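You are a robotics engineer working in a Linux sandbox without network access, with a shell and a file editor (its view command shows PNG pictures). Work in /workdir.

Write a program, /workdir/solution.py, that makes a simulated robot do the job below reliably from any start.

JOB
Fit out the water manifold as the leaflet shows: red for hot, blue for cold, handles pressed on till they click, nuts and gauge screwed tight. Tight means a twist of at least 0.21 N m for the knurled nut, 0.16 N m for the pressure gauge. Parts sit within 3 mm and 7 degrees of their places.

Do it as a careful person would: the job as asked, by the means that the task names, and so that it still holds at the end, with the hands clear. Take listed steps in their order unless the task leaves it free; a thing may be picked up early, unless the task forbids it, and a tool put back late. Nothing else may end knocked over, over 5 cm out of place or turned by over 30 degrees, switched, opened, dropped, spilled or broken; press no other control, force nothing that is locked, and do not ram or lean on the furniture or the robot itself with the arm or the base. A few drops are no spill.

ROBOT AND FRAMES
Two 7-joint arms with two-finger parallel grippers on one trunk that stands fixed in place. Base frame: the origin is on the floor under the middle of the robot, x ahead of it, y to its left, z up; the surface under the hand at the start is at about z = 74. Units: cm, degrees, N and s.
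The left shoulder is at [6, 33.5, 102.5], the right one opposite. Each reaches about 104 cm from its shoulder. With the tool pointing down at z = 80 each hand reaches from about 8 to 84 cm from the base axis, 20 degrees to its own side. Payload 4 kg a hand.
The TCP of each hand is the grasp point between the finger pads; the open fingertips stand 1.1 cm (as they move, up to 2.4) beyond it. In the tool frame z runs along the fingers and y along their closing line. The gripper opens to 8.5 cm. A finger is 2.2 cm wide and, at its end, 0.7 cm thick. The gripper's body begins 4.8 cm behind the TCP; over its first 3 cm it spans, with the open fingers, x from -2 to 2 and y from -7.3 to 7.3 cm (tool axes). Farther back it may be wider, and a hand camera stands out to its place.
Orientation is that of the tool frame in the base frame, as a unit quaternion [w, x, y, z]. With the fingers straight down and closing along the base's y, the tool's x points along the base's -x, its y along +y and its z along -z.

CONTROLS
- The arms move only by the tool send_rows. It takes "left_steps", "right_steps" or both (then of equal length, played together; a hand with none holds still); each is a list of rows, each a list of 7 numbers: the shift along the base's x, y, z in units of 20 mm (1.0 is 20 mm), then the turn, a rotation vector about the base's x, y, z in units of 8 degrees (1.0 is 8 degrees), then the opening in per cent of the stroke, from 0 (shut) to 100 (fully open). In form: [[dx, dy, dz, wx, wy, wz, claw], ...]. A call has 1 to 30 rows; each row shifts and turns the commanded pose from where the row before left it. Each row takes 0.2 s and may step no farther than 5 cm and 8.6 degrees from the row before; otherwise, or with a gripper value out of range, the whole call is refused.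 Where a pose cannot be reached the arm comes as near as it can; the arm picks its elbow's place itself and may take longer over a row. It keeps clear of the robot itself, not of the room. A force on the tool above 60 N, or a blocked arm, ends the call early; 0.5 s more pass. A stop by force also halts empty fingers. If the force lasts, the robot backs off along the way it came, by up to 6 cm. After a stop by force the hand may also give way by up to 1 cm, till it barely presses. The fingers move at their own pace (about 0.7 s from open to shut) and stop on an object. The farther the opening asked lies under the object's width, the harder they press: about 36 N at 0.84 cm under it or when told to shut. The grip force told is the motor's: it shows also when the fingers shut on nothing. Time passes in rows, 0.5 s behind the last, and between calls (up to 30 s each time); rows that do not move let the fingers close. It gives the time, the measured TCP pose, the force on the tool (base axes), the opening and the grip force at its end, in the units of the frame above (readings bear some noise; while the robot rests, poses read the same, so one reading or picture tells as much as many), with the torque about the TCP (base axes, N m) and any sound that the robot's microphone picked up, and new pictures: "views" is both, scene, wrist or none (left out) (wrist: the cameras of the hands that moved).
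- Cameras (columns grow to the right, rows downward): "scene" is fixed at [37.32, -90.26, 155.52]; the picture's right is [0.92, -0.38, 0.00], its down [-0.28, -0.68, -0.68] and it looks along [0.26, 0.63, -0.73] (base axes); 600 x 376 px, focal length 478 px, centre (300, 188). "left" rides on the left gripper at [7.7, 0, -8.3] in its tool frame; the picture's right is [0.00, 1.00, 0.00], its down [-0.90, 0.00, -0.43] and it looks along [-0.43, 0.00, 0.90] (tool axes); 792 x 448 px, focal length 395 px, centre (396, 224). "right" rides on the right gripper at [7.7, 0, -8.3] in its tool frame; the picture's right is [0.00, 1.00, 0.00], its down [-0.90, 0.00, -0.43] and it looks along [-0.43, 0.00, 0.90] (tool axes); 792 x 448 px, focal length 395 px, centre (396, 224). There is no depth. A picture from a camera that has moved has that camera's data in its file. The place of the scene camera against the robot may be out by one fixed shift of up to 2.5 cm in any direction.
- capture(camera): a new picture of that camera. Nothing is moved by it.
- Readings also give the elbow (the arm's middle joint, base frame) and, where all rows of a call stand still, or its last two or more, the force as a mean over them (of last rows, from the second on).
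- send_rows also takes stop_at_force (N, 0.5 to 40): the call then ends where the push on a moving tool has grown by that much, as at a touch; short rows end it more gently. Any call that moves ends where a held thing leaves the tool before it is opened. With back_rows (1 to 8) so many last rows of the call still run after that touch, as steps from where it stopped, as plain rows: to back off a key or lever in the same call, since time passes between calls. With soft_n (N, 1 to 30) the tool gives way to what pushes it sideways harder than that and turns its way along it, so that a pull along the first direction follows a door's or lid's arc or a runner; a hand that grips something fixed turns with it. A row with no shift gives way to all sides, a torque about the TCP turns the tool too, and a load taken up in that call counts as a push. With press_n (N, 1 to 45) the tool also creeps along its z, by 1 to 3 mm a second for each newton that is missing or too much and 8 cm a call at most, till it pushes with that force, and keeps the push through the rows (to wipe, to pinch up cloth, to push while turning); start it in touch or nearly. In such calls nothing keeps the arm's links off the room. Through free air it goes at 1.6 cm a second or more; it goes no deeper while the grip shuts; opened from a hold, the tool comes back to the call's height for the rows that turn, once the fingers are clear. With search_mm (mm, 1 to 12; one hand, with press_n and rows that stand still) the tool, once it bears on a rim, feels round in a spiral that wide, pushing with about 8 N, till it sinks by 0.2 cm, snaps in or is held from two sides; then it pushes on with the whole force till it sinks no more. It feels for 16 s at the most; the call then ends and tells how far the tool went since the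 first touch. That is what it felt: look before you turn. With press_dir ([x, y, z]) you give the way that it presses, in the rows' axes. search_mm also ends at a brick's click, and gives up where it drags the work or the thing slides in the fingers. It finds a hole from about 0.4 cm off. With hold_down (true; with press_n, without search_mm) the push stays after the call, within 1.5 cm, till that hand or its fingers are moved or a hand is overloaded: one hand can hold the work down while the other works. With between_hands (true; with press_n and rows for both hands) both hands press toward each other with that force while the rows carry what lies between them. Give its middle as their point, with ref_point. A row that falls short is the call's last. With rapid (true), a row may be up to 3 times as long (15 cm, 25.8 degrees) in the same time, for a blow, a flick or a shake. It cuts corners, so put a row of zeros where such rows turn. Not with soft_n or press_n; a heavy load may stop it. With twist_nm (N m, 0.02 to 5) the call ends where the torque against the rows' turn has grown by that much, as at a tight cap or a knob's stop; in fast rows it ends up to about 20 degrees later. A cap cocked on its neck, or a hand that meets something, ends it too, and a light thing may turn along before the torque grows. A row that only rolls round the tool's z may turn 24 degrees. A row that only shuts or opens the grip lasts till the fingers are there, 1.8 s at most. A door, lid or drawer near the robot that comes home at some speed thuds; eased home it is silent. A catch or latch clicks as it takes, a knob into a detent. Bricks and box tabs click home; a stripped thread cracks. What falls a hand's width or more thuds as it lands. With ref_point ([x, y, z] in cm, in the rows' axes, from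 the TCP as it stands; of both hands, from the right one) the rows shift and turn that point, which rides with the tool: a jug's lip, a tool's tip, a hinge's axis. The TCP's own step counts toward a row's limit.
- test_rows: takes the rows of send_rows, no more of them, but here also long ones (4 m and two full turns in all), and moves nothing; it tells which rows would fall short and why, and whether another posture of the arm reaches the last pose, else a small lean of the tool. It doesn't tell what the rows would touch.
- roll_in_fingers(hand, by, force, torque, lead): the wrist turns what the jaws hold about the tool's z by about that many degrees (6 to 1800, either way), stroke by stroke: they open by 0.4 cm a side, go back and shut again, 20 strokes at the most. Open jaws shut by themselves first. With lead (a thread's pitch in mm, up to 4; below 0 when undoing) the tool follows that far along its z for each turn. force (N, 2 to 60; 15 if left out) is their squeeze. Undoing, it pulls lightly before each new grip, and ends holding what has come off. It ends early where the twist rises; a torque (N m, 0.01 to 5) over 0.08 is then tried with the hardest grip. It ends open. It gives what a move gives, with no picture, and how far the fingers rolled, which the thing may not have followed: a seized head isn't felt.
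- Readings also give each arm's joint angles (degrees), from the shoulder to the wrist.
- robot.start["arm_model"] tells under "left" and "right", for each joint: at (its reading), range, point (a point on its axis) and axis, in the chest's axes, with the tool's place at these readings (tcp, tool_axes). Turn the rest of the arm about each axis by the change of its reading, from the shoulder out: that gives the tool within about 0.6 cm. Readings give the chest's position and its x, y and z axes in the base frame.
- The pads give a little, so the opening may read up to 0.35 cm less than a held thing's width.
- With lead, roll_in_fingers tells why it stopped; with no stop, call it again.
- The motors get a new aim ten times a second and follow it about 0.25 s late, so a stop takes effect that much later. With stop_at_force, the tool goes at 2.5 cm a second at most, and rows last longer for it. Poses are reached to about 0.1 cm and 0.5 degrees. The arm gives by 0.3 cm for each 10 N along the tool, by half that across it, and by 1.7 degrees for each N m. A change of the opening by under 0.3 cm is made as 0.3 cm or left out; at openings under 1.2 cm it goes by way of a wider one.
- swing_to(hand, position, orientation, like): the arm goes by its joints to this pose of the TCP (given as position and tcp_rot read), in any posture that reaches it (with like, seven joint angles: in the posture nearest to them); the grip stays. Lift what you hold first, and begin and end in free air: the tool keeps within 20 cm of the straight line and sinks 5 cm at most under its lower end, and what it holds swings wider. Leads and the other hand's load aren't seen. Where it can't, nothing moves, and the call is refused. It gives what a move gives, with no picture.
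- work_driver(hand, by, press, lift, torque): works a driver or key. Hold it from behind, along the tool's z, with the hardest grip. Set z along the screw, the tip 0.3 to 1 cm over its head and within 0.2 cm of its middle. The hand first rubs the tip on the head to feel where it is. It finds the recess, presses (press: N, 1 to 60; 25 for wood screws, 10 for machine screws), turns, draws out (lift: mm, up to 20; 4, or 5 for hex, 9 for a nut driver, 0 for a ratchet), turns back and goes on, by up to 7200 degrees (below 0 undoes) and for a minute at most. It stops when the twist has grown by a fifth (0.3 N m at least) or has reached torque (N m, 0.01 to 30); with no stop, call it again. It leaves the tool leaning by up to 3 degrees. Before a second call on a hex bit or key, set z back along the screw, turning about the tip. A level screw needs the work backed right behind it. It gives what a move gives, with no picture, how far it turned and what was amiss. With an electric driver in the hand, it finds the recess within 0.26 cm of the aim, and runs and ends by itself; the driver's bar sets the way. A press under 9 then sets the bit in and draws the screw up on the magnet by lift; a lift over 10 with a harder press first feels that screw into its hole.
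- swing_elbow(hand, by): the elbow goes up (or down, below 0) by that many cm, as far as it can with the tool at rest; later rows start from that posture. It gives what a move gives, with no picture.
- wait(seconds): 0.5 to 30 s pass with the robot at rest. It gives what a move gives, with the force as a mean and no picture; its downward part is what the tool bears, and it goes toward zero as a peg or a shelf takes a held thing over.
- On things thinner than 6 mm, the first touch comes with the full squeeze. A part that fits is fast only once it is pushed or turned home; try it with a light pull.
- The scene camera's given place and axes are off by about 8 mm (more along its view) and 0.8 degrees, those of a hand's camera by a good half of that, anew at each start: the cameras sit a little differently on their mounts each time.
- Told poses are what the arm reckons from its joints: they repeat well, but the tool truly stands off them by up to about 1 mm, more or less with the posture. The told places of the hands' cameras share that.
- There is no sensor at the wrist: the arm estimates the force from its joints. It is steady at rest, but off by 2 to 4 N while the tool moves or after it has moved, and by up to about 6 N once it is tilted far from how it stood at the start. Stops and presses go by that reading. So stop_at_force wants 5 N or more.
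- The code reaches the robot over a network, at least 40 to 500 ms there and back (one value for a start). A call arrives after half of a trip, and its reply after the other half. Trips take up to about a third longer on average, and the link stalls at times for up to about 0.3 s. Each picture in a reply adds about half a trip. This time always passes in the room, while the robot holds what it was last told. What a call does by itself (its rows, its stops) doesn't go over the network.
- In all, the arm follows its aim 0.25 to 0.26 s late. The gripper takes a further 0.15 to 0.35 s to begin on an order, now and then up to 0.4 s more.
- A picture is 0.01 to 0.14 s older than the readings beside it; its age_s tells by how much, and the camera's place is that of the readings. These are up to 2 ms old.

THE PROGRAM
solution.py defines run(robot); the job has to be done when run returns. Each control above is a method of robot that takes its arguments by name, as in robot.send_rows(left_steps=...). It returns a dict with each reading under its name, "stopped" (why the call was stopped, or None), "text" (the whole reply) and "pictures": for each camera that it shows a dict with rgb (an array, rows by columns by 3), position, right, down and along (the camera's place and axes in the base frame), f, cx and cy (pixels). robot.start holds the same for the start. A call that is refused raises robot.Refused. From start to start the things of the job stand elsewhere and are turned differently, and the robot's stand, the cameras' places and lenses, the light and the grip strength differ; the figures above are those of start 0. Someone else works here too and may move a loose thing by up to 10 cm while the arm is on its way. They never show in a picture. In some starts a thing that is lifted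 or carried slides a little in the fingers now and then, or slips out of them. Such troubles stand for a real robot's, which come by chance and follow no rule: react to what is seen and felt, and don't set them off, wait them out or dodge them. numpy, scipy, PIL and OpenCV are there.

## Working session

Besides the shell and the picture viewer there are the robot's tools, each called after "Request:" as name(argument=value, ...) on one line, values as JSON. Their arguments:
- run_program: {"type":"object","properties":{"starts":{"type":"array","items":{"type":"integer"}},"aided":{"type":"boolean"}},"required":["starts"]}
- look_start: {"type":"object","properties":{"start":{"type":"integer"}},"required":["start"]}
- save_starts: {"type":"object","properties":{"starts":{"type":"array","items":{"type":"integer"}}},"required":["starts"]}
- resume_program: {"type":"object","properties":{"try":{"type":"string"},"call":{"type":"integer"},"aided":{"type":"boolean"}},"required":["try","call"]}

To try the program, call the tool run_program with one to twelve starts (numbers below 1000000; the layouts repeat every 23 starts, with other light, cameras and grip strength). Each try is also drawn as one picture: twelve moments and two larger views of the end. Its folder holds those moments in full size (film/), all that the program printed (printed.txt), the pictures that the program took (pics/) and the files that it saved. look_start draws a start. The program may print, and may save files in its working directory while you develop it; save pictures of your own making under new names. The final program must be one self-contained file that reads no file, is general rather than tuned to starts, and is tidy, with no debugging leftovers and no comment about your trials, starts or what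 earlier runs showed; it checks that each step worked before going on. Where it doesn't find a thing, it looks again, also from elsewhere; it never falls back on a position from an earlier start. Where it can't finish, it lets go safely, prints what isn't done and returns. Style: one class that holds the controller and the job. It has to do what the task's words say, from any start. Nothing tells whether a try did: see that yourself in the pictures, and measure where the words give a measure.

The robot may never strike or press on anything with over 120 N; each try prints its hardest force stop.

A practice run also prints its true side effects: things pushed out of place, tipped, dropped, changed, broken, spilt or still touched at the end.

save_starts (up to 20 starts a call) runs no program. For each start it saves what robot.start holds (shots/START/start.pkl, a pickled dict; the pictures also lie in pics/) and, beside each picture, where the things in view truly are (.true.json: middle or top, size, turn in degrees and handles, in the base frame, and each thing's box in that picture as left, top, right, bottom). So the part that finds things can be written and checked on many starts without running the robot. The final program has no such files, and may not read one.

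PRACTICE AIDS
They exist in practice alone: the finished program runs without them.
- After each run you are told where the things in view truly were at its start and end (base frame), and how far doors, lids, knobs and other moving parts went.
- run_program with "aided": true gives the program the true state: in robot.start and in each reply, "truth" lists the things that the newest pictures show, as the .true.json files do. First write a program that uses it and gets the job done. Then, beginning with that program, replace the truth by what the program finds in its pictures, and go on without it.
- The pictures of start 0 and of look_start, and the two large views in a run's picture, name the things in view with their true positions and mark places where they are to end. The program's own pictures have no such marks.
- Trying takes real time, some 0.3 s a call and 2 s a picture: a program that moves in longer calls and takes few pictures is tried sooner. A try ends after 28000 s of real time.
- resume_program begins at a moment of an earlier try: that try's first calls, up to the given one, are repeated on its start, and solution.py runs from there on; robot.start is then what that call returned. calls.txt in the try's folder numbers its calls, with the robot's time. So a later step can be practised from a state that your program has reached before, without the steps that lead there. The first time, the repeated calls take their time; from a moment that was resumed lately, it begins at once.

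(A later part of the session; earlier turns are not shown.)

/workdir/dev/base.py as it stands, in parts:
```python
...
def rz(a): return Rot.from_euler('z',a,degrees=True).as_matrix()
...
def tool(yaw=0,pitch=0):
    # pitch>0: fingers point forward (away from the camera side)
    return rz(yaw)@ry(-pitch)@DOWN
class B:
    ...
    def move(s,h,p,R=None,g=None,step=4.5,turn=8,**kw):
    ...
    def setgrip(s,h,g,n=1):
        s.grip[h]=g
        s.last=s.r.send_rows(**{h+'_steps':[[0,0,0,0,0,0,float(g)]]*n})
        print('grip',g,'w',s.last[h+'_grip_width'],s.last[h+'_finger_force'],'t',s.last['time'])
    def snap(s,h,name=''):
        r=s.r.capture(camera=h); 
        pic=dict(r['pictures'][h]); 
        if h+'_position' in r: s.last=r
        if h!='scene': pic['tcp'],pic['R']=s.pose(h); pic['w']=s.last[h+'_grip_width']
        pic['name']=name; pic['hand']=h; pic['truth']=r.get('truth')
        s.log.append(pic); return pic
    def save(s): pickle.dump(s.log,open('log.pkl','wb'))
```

View /workdir/runs/003_start0/film.png

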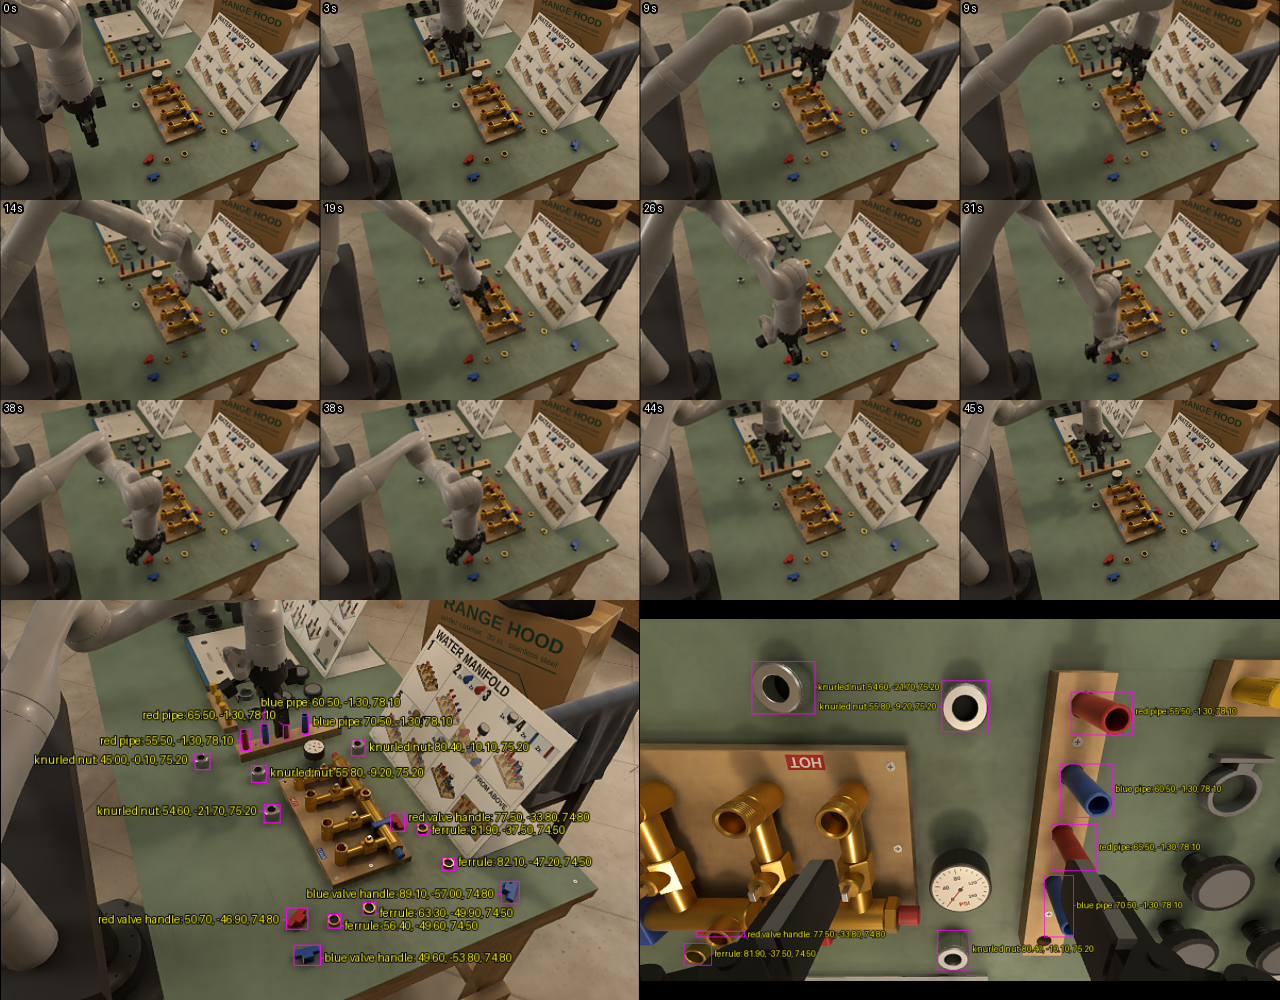

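```bash
cd /workdir; cat > dev/show.py <<'E'
import sys,pickle,cv2,numpy as np
def load(run): return pickle.load(open(f'runs/{run}/log.pkl','rb'))
def mont(ims,cols,out='tmp/v.png',scale=1):
    h=max(i.shape[0] for i in ims); w=max(i.shape[1] for i in ims)
    ims=[cv2.copyMakeBorder(i,0,h-i.shape[0],0,w-i.shape[1],0) for i in ims]
    while len(ims)%cols: ims.append(np.zeros_like(ims[0]))
    m=np.vstack([np.hstack(ims[i:i+cols]) for i in range(0,len(ims),cols)])
    if scale!=1: m=cv2.resize(m,None,fx=scale,fy=scale,interpolation=cv2.INTER_CUBIC if scale>1 else cv2.INTER_AREA)
    cv2.imwrite(out,m)
if __name__=='__main__':
    L=load(sys.argv[1]); idx=eval(sys.argv[2]); cols=int(sys.argv[3]); sc=float(sys.argv[4]) if len(sys.argv)>4 else 1
    crop=eval(sys.argv[5]) if len(sys.argv)>5 else None
    ims=[]
    for i in idx:
        im=L[i]['rgb'][:,:,::-1].copy()
        if crop: im=im[crop[1]:crop[3],crop[0]:crop[2]].copy()
        cv2.putText(im,str(i)+' '+L[i].get('name',''),(3,12),0,0.45,(0,255,255),1); ims.append(im)
    mont(ims,cols,scale=sc)
E
python3 - <<'E'
import sys; sys.path.insert(0,'dev')
from show import *
L=load('003_start0')
mont([L[i]['rgb'][::-1,::-1,::-1].copy() for i in (4,5,6,7)],2,'tmp/v.png',1.2)
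mont([L[i]['rgb'][:,:,::-1].copy() for i in (1,2,3,8,9,14)],2,'tmp/v2.png',1.2)
E
```

```text
(no output)
```

View /workdir/tmp/v.png

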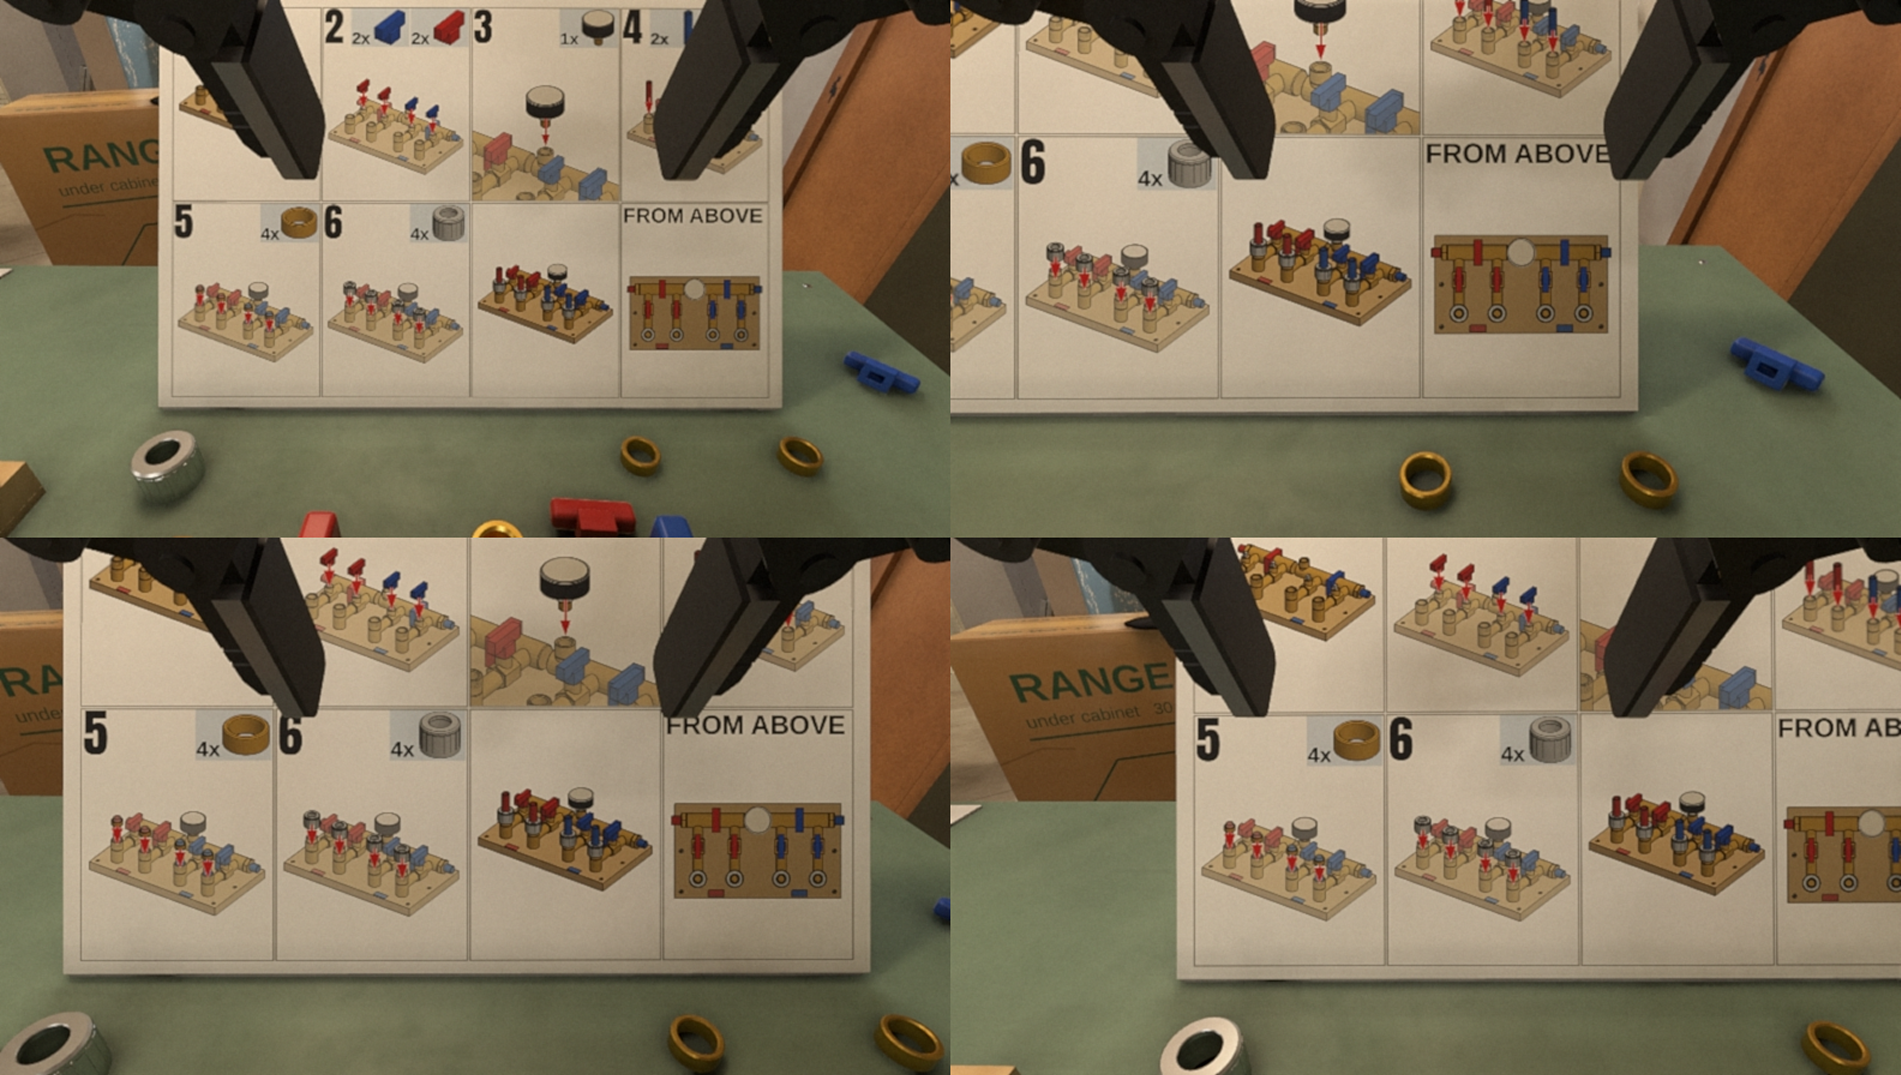

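View /workdir/tmp/v2.png

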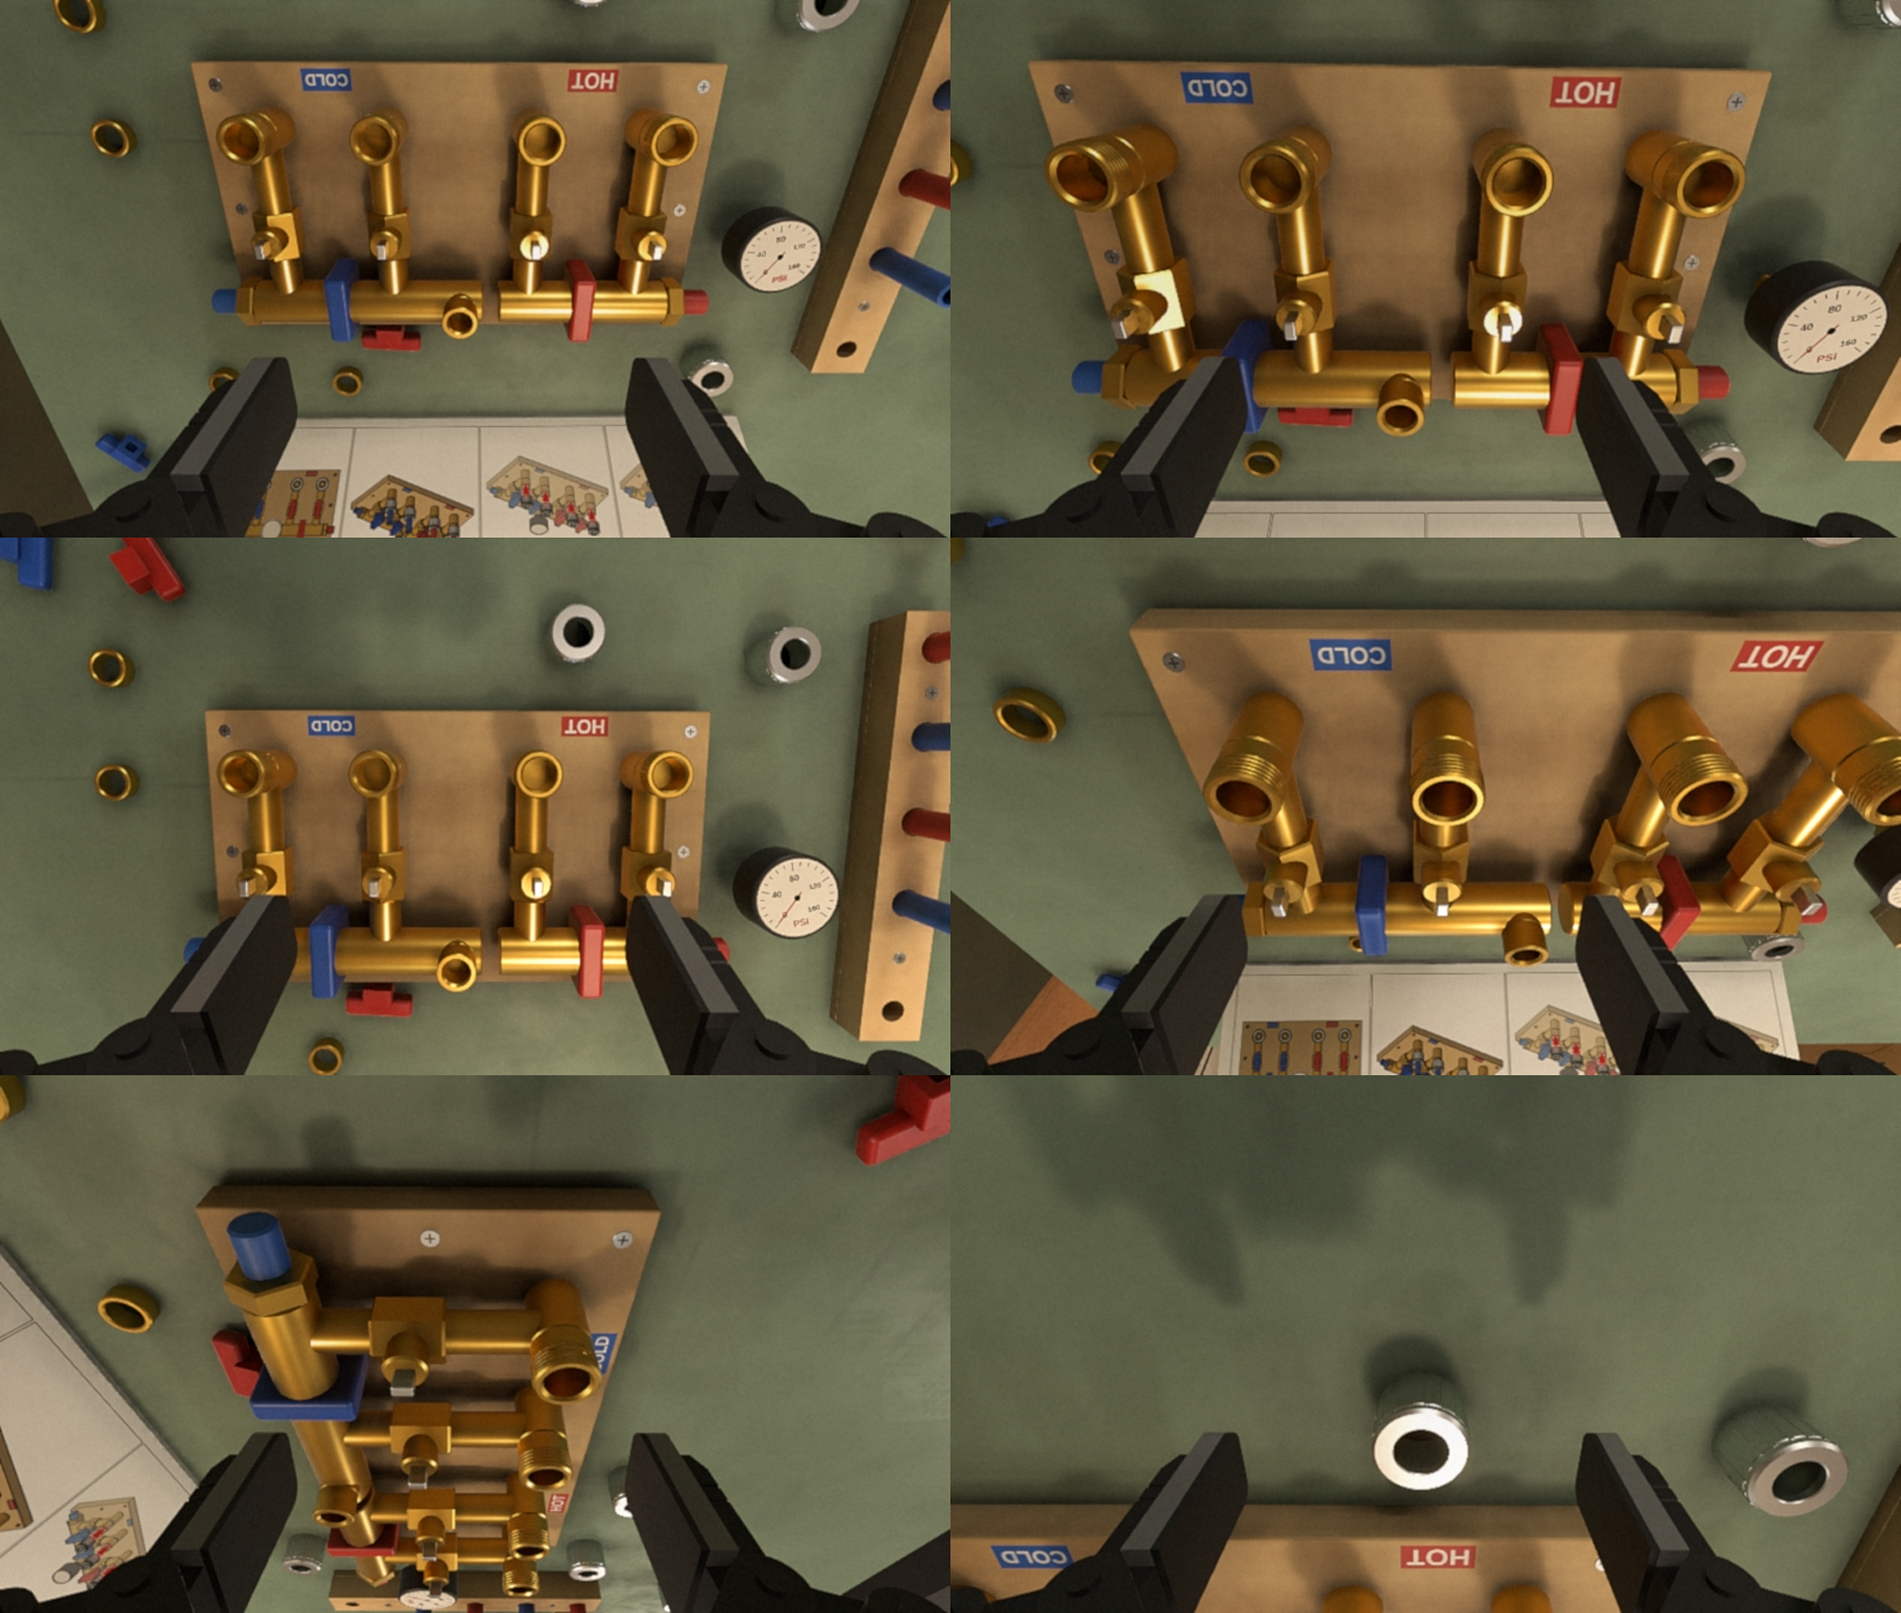

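```bash
cd /workdir; python3 dev/show.py 003_start0 "[10,11,12,13]" 2 1.2
```

```text
(no output)
```

View /workdir/tmp/v.png

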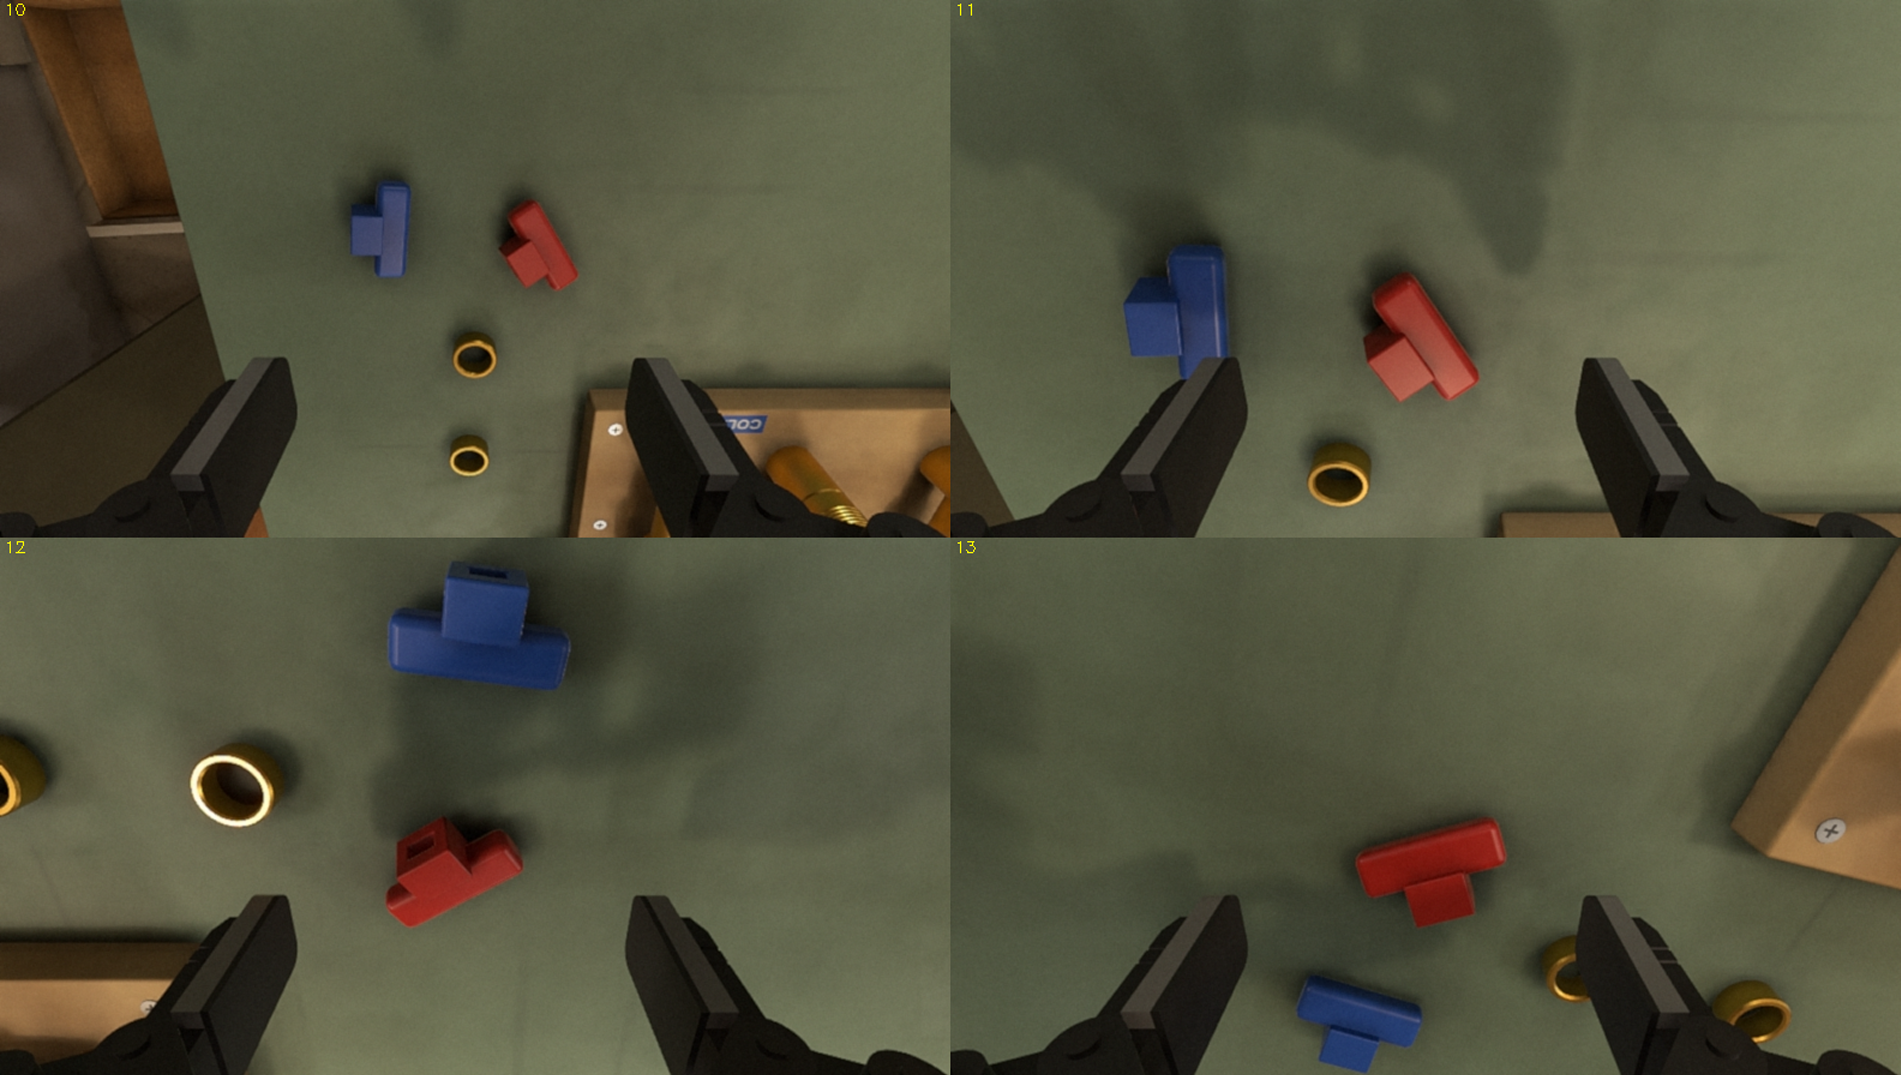

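```bash
cd /workdir; cat > dev/e2.py <<'E'
def run(robot):
    b=B(robot); h='right'
    try:
        b.move(h,[50,-15,100],tool(0,0))
        b.move('left',[50,14,118],tool(-90,0)) if False else None
        r=robot.swing_to(hand='left',position=[50,16,116],orientation=np.roll(Rot.from_matrix(tool(-90,64.6)).as_quat(),1).tolist()); b.last=r
        print(r['text'])
        b.move('left',[50,16,106],tool(-90,64.6))
        b.snap('left','side open')
        b.move(h,[50,-15,100],tool(90,0)); b.snap('left','front open')
        for g in (60,30,0):
            b.setgrip(h,g); b.snap('left','front %d'%g); b.snap(h,'own %d'%g)
        b.move(h,[50,-15,100],tool(180,0)); b.snap('left','side shut')
        b.setgrip(h,100)
        b.move('left',[45,40,106],tool(-90,30))
        for yaw in (180,135,90,45,0):
            for z,pit in ((96,0),(88,0)):
                c=np.array([66,-28,z])-rz(yaw)@np.array([1.5,0,0])
                b.move(h,c,tool(yaw,pit)); b.snap(h,'m')
        b.move(h,[58,-28,85],tool(0,40)); b.snap(h,'m')
        b.move(h,[66,-42,84],tool(90,40)); b.snap(h,'m')
        b.move(h,[66,-28,95],tool(180,0))
        b.move(h,[66,-28,96],tool(270,0)); b.snap(h,'m')
        b.move(h,[66,-26,88],tool(270,0)); b.snap(h,'m')
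        print(robot.test_rows(right_steps=[[15,0,0,0,0,0,100]]))
        print(robot.test_rows(right_steps=[[1,0,0,0,0,0,100]]))
    finally: b.save()
E
cat dev/base.py dev/e2.py > solution.py
```

```text
(no output)
```

Request:
run_program(starts=[0])

```text
start 0: the program ran to its end; ended at 63 s after 50 calls; force stops 0; side effects: none; picture: runs/004_start0/film.png
truly, at the start (base frame, cm): red pipe middle [55.5, -1.3, 78.1], turned -90.0 degrees; ferrule middle [63.3, -49.9, 74.5], turned -122.0 degrees; red pipe middle [65.5, -1.3, 78.1], turned -90.0 degrees; ferrule middle [82.1, -47.2, 74.5], turned 101.0 degrees; blue pipe middle [70.5, -1.3, 78.1], turned -90.0 degrees; ferrule middle [81.9, -37.5, 74.5], turned 114.0 degrees; blue pipe middle [60.5, -1.3, 78.1], turned -90.0 degrees; ferrule middle [56.4, -49.6, 74.5], turned -40.0 degrees; knurled nut middle [45.0, -0.1, 75.2], turned -54.0 degrees; red valve handle middle [50.7, -46.9, 74.8], turned 122.0 degrees; knurled nut middle [80.4, -10.1, 75.2], turned -111.0 degrees; red valve handle middle [77.5, -33.8, 74.8], turned -3.0 degrees; knurled nut middle [54.6, -21.7, 75.2], turned -166.0 degrees; blue valve handle middle [89.1, -57.0, 74.8], turned -50.0 degrees; knurled nut middle [55.8, -9.2, 75.2], turned -121.0 degrees; blue valve handle middle [49.6, -53.8, 74.8], turned 83.0 degrees
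truly, at the end (base frame, cm): red pipe middle [55.5, -1.3, 78.1], turned -90.0 degrees; ferrule middle [63.3, -49.9, 74.5], turned -122.0 degrees; red pipe middle [65.5, -1.3, 78.1], turned -90.0 degrees; ferrule middle [82.1, -47.2, 74.5], turned 101.0 degrees; blue pipe middle [70.5, -1.3, 78.1], turned -90.0 degrees; ferrule middle [81.9, -37.5, 74.5], turned 114.0 degrees; blue pipe middle [60.5, -1.3, 78.1], turned -90.0 degrees; ferrule middle [56.4, -49.6, 74.5], turned -40.0 degrees; knurled nut middle [45.0, -0.1, 75.2], turned -54.0 degrees; red valve handle middle [50.7, -46.9, 74.8], turned 122.0 degrees; knurled nut middle [80.4, -10.1, 75.2], turned -111.0 degrees; red valve handle middle [77.5, -33.8, 74.8], turned -3.0 degrees; knurled nut middle [54.6, -21.7, 75.2], turned -166.0 degrees; blue valve handle middle [89.1, -57.0, 74.8], turned -50.0 degrees; knurled nut middle [55.8, -9.2, 75.2], turned -121.0 degrees; blue valve handle middle [49.6, -53.8, 74.8], turned 83.0 degrees
 17.3, 60.7, -14.1, 71.0, 4.0]
move right [ 67.06 -29.06  96.  ] err [-0.02  0.04  0.09] [0.04 0.11 0.08] t 35.1 F [0.2, -0.4, -0.9] w 8.52 J [15.4, 47.2, 29.2, 53.7, -21.1, 83.6, -37.0]
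move right [ 67.06 -29.06  88.  ] err [ 0.03 -0.01 -0.1 ] [0.04 0.11 0.08] t 36.7 F [0.8, 0.4, 2.2] w 8.52 J [15.8, 50.8, 27.6, 62.1, -22.1, 72.1, -35.2]
move right [ 66.  -29.5  96. ] err [0.04 0.01 0.06] [-0.   -0.16  0.  ] t 38.9 F [0.6, -0.3, 1.4] w 8.52 J [20.1, 47.0, 40.0, 57.9, -28.3, 83.4, -76.8]
move right [ 66.  -29.5  88. ] err [-0.08 -0.04 -0.01] [0.16 0.16 0.16] t 40.5 F [-1.7, 1.3, 0.3] w 8.52 J [20.3, 50.9, 37.8, 65.7, -30.1, 72.8, -74.3]
move right [ 64.94 -29.06  96.  ] err [0.08 0.08 0.08] [ 0.06  0.15 -0.23] t 42.8 F [0.2, -2.2, 1.8] w 8.52 J [24.4, 47.9, 48.6, 60.3, -34.0, 84.9, -118.6]
move right [ 64.94 -29.06  88.  ] err [-0.02 -0.09 -0.09] [0.06 0.15 0.03] t 44.4 F [-0.9, -0.5, 1.6] w 8.52 J [25.7, 52.3, 47.9, 68.9, -37.5, 74.2, -114.7]
move right [ 64.5 -28.   96. ] err [0.04 0.02 0.06] [-0.23  0.23 -0.11] t 46.6 F [0.6, -1.6, 0.0] w 8.52 J [29.2, 50.1, 58.5, 61.8, -40.7, 87.2, -160.4]
move right [ 64.5 -28.   88. ] err [-0.02  0.01  0.03] [ 0.23 -0.34  0.11] t 48.0 F [-0.4, -2.5, 1.2] w 8.52 J [30.6, 54.7, 57.5, 70.6, -45.2, 77.0, -155.8]
move right [ 58 -28  85] err [-0.05  0.    0.01] [-0.31  0.23 -0.48] t 50.7 F [-0.4, -0.7, 1.1] w 8.52 J [53.6, 49.1, 67.0, 130.4, -122.1, 41.0, -80.0]
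move right [ 66 -42  84] err [-0.08 -0.09 -0.07] [0.13 0.33 0.29] t 54.1 F [0.6, 0.6, 1.3] w 8.52 J [-9.6, 70.5, 49.4, 50.3, -74.7, 105.3, -43.1]
move right [ 66 -28  95] err [ 0.18 -0.02  0.09] [-0.23  0.    0.23] t 57.9 F [-0.8, -2.1, -0.5] w 8.52 J [28.1, 53.2, 60.5, 58.5, -44.1, 88.6, 20.0]
move right [ 66 -28  96] err [-0.07 -0.04  0.05] [-0.08  0.24 -0.16] t 61.1 F [1.0, -0.2, 1.5] w 8.52 J [22.3, 48.0, 42.8, 57.2, -30.3, 84.8, 102.6]
move right [ 66 -26  88] err [-0.08  0.09 -0.02] [ 0.24 -0.08  0.  ] t 62.5 F [0.1, -1.0, 1.0] w 8.52 J [25.4, 52.1, 42.1, 65.4, -33.6, 73.8, 104.0]
{'stopped': None, 'text': 'right hand would fall short: row 1 (row 1: joint 4 at its end (1 is at the shoulder); short by 18.5 cm and 0.0 degrees; no clear posture reaches the last pose from here)', 'right hand would fall short': 'row 1 (row 1: joint 4 at its end (1 is at the shoulder); short by 18.5 cm and 0.0 degrees; no clear posture reaches the last pose from here)', 'pictures': {}}
{'stopped': None, 'text': 'every row is in reach', 'every row is in reach': '', 'pictures': {}}
```

```bash
cd /workdir; ls runs; cut -c1-220 runs/*start0/printed.txt | tail -52 | head -30
```

```text
003_start0
004_start0
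move right [ 50 -50  86] err [ 0.   -0.04  0.01] [ 0.11  0.11 -0.34] t 26.3 F [1.5, 0.8, 1.3] w 8.52 J [15.6, 47.0, 63.1, 98.4, -46.1, 64.9, -118.7]
move right [ 50.  -47.   78.5] err [ 0.04  0.01 -0.05] [ 0.11 -0.11  0.34] t 27.8 F [-1.3, -0.7, -1.1] w 8.52 J [16.5, 52.4, 56.8, 104.1, -53.9, 55.3, -115.3]
move right [ 50.  -47.   78.5] err [ 0.07 -0.04 -0.06] [ 0.08 -0.08 -0.4 ] t 31.2 F [0.8, -0.7, 2.2] w 8.52 J [5.2, 44.4, 35.8, 103.5, -36.2, 44.1, -40.5]
move right [ 50.  -47.   78.5] err [-0.01 -0.02 -0.12] [-0.    0.16 14.54] t 37.9 F [-1.6, -1.8, 2.4] w 8.52 J [24.9, 87.1, 102.1, 104.2, -84.1, 101.0, -175.3]
move right [ 54 -22  90] err [-0.04 -0.02  0.04] [-0.11 -0.11 -0.34] t 41.0 F [-0.6, -1.7, 0.8] w 8.52 J [54.0, 70.0, 100.9, 91.7, -69.4, 99.5, -138.9]
move right [ 53 -22  80] err [-0.01  0.04 -0.05] [0.23 0.46 0.11] t 42.3 F [-0.8, -1.5, 3.3] w 8.52 J [54.7, 78.7, 94.5, 99.1, -78.0, 93.0, -134.8]
move right [ 60 -10  90] err [0.07 0.02 0.09] [-0.34  0.    0.  ] t 44.1 F [-1.1, -0.7, 0.1] w 8.52 J [54.2, 72.3, 97.2, 68.5, -75.6, 102.7, -162.9]
move right [ 50 -15 100] err [ 0.02 -0.14  0.1 ] [ 0.11 -0.11 -0.11] t 3.5 F [1.0, -1.4, 0.8] w 8.52 J [58.4, 33.7, 61.8, 84.7, -29.9, 79.3, -175.3]
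time: 8.5
left_position: [50.03, 16.01, 116.01]
left_tcp_rot: [0.378, 0.598, 0.599, -0.376]
left_force: [0.3, -0.1, -0.6]
left_ft_torque: [0.13, 0.19, -0.17]
left_grip_width: 8.52
left_finger_force: 0.1
left_joint angles: [-31.1, 24.9, -25.0, 89.1, -53.7, 84.1, -68.8]
left_elbow: [20.72, 42.51, 140.82]
right_position: [50.01, -15.14, 100.08]
right_tcp_rot: [0.0, 0.001, 1.0, 0.0]
right_force: [0.6, -1.5, 1.1]
right_ft_torque: [0.1, 0.13, -0.11]
right_grip_width: 8.52
right_finger_force: 0.0
right_joint angles: [58.4, 33.7, 61.8, 84.7, -29.9, 79.3, -175.3]
right_elbow: [19.19, -13.19, 137.19]
chest position: [-0.0, 0.0, 102.47]
chest axes: [[1.0, 0.0, 0.0], [0.0, 1.0, 0.0], [0.0, 0.0, 1.0]]
move left [ 50  16 106] err [-0.1   0.02 -0.03] [-0.4   0.04  0.07] t 9.8 F [0.6, -1.4, 0.5] w 8.52 J [-31.2, 32.7, -25.4, 98.8, -53.3, 74.3, -55.4]
move right [ 50 -15 100] err [ 0.09  0.13 -0.17] [-0.08  0.08  0.  ] t 13.9 F [0.1, -3.2, 1.8] w 8.52 J [47.5, 28.1, 39.9, 84.1, -18.2, 74.6, -96.0]
grip 60 w 5.11 0.1 t 15.9
```

```bash
cd /workdir; python3 - <<'E'
import sys; sys.path.insert(0,'dev')
from show import *
L=load('004_start0')
print([(i,l['name'],l['w']) for i,l in enumerate(L)])
# metric side views of the right gripper: plane y=-15
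ims=[]
for i in (0,1,2,4,6,8):
    p=L[i]
    xs,zs=np.meshgrid(np.arange(62,38,-0.04),np.arange(126,96,-0.04))
    P=np.stack([xs,np.full_like(xs,-15),zs],-1)-p['position']
    d=P@p['along']; u=p['cx']+p['f']*(P@p['right'])/d; v=p['cy']+p['f']*(P@p['down'])/d
    im=cv2.remap(p['rgb'][:,:,::-1],u.astype('f4'),v.astype('f4'),cv2.INTER_CUBIC)
    im=(255*(im/255.)**0.6).astype('u1')
    for k in range(-12,13,2):
        cv2.line(im,(300-k*25,0),(300-k*25,750),(0,200,0) if k else (0,0,255),1); cv2.putText(im,str(k),(300-k*25,745),0,0.4,(255,255,255))
    for k in range(-4,27,2):
        cv2.line(im,(0,650-k*25),(600,650-k*25),(0,200,0) if k else (0,0,255),1); cv2.putText(im,str(k),(0,650-k*25),0,0.4,(255,255,255))
    ims.append(im)
mont(ims,3)
E
```

```text
[(0, 'side open', 8.52), (1, 'front open', 8.52), (2, 'front 60', 8.52), (3, 'own 60', 5.11), (4, 'front 30', 8.52), (5, 'own 30', 2.52), (6, 'front 0', 8.52), (7, 'own 0', 0.0), (8, 'side shut', 8.52), (9, 'm', 8.52), (10, 'm', 8.52), (11, 'm', 8.52), (12, 'm', 8.52), (13, 'm', 8.52), (14, 'm', 8.52), (15, 'm', 8.52), (16, 'm', 8.52), (17, 'm', 8.52), (18, 'm', 8.52), (19, 'm', 8.52), (20, 'm', 8.52), (21, 'm', 8.52), (22, 'm', 8.52)]
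```

View /workdir/tmp/v.png

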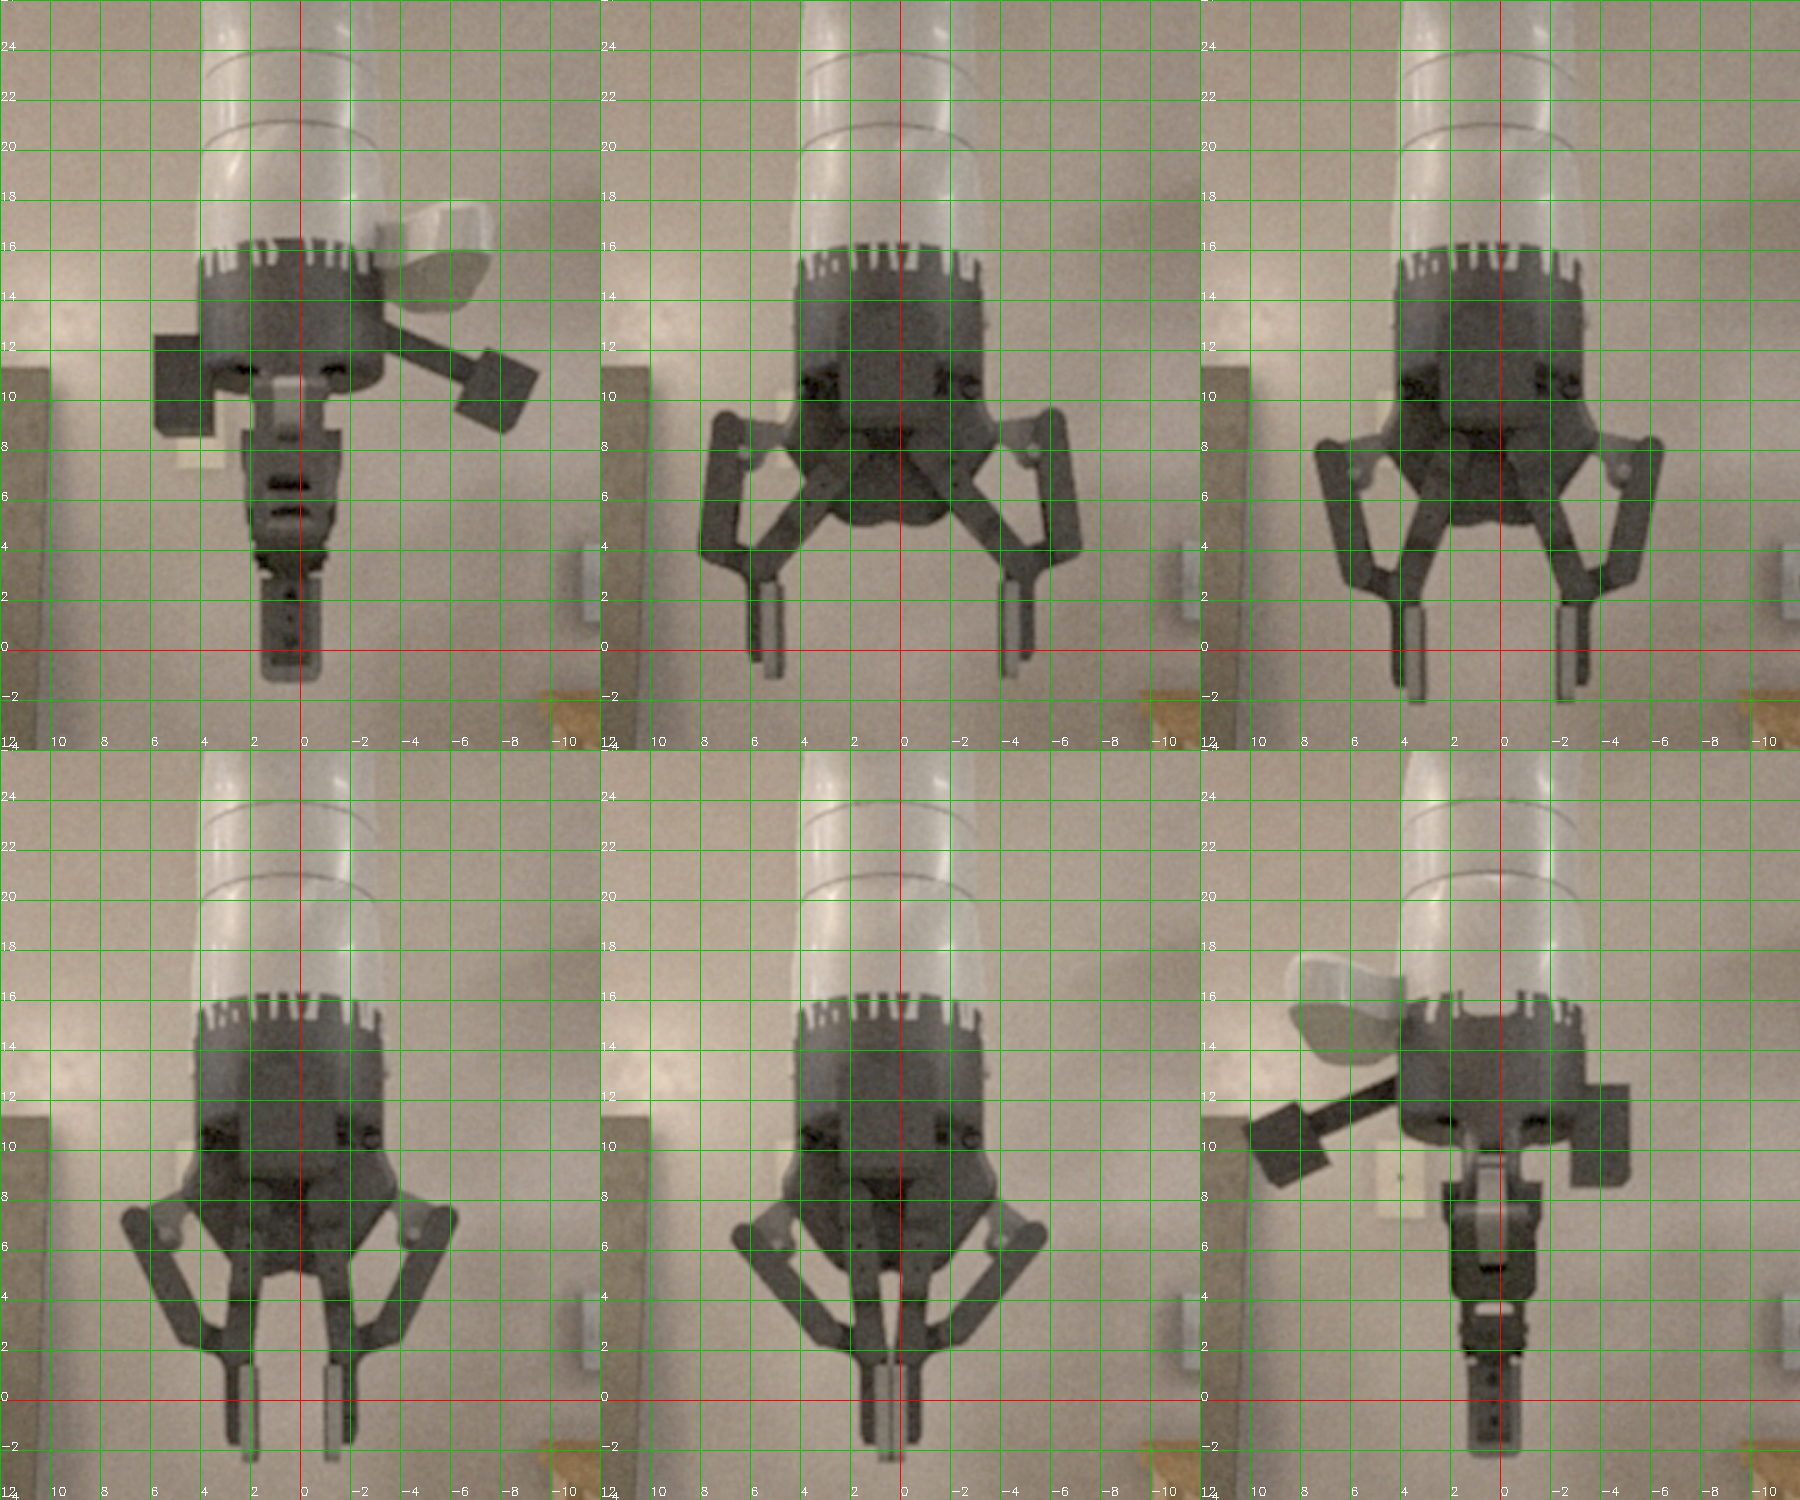

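```bash
cd /workdir; cat > tmp/tri.py <<'E'
import sys; sys.path.insert(0,'dev')
from show import *
from scipy.optimize import least_squares
from scipy.spatial.transform import Rotation as Rot
L=load('003_start0')
obs={1:((0,0),dict(cC=(192,62),cH=(727,65),o0=(241,140),o1=(375,140),o2=(541,141),o3=(675,141),s0=(258,252),s1=(379,252),s2=(535,252),s3=(656,253),g=(459,320),k0=(215,85),k1=(703,87),k2=(241,209),k3=(679,210),dial=(780,257),hole=(846,349),lc=(326,80),lh=(593,81))),
2:((950.4,0),dict(cC=(1029,61),cH=(1772,72),o0=(1080,175),o1=(1273,177),o2=(1519,180),o3=(1710,182),s0=(1121,330),s1=(1290,330),s2=(1504,333),s3=(1673,333),g=(1400,413),k0=(1064,93),k1=(1736,101),k2=(1111,257),k3=(1691,262),dial=(1831,331),lc=(1217,88),lh=(1586,92))),
3:((0,537.6),dict(cC=(205,711),cH=(710,712),o0=(240,773),o1=(373,774),o2=(540,774),o3=(670,774),s0=(247,887),s1=(374,887),s2=(537,888),s3=(666,888),g=(456,971),k0=(224,730),k1=(690,732),k2=(232,851),k3=(683,852),dial=(797,898),hole=(892,1011),lc=(332,726),lh=(585,727))),
8:((950.4,537.6),dict(cC=(1129,632),o0=(1241,795),o1=(1448,796),o2=(1708,793),s0=(1277,908),s1=(1442,908),s2=(1649,908),s3=(1812,905),g=(1526,953),k0=(1174,662),lc=(1351,655),lh=(1778,656))),
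9:((0,1075.2),dict(cC=(660,1210),cF=(197,1207),o0=(566,1380),o1=(546,1474),o2=(530,1544),o3=(521,1581),s0=(402,1388),s1=(417,1484),s2=(428,1553),k0=(622,1240),k2=(430,1239)))}
names=sorted({k for v in obs.values() for k in v[1]}-{'cF'})
def proj(p,P,c):
    A=np.stack([p['right'],p['down'],p['along']],1); pos=p['position']+A@c[:3]; A=A@Rot.from_rotvec(c[3:]).as_matrix()
    q=(P-pos)@A; return np.array([p['cx'],p['cy']])+p['f']*q[:2]/q[2]
def res(x):
    r=[]
    for i,(o,d) in obs.items():
        for k,uv in d.items():
            if k in names:
                j=names.index(k); r+=list(proj(L[i],x[6+3*j:9+3*j],x[:6])-(np.array(uv)-o)/1.2)
    return np.r_[r,x[:3]/0.5,x[3:6]/0.01]
x=np.r_[np.zeros(6),np.tile([66,-28,77.],len(names))]
s=least_squares(res,x); print(s.x[:6],np.std(s.fun))
for j,k in enumerate(names): print(k,s.x[6+3*j:9+3*j].round(2))
for p in L[:3]: print((p['position']-p['tcp'])@p['R'], p['along']@p['R'])
E
python3 tmp/tri.py; python3 dev/show.py 004_start0 "[9,10,12,14,19,20,21,22]" 2 1.0
```

```text
[ 0.43126667 -0.06292458 -0.22503808  0.00257691 -0.00114165 -0.00404699] 0.631231540008135
cC [ 58.86 -43.48  75.68]
cH [ 58.91 -13.76  75.93]
dial [69.34 -9.48 78.54]
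g [ 72.77 -28.58  80.23]
hole [77.2  -1.62 76.7 ]
k0 [ 59.99 -42.34  75.81]
k1 [ 60.05 -14.77  75.74]
k2 [ 67.27 -42.36  75.89]
k3 [ 67.38 -14.72  75.62]
lc [ 59.74 -36.07  75.73]
lh [ 59.76 -21.02  75.76]
o0 [ 62.24 -39.4   80.25]
o1 [ 62.26 -32.74  80.23]
o2 [ 62.29 -24.27  80.06]
o3 [ 62.33 -17.48  79.84]
s0 [ 68.12 -39.37  80.69]
s1 [ 68.09 -32.77  80.75]
s2 [ 68.18 -24.39  80.66]
s3 [ 68.15 -17.75  80.62]
[ 7.83998432 -0.01567998 -8.27      ] [-0.42989734  0.0017598   0.9028    ]
[ 7.85242164 -0.06567242 -8.11865516] [-0.43121071  0.00135881  0.90228238]
[ 7.84733554 -0.02281799 -8.25145467] [-0.42860681  0.00161758  0.90352161]
```

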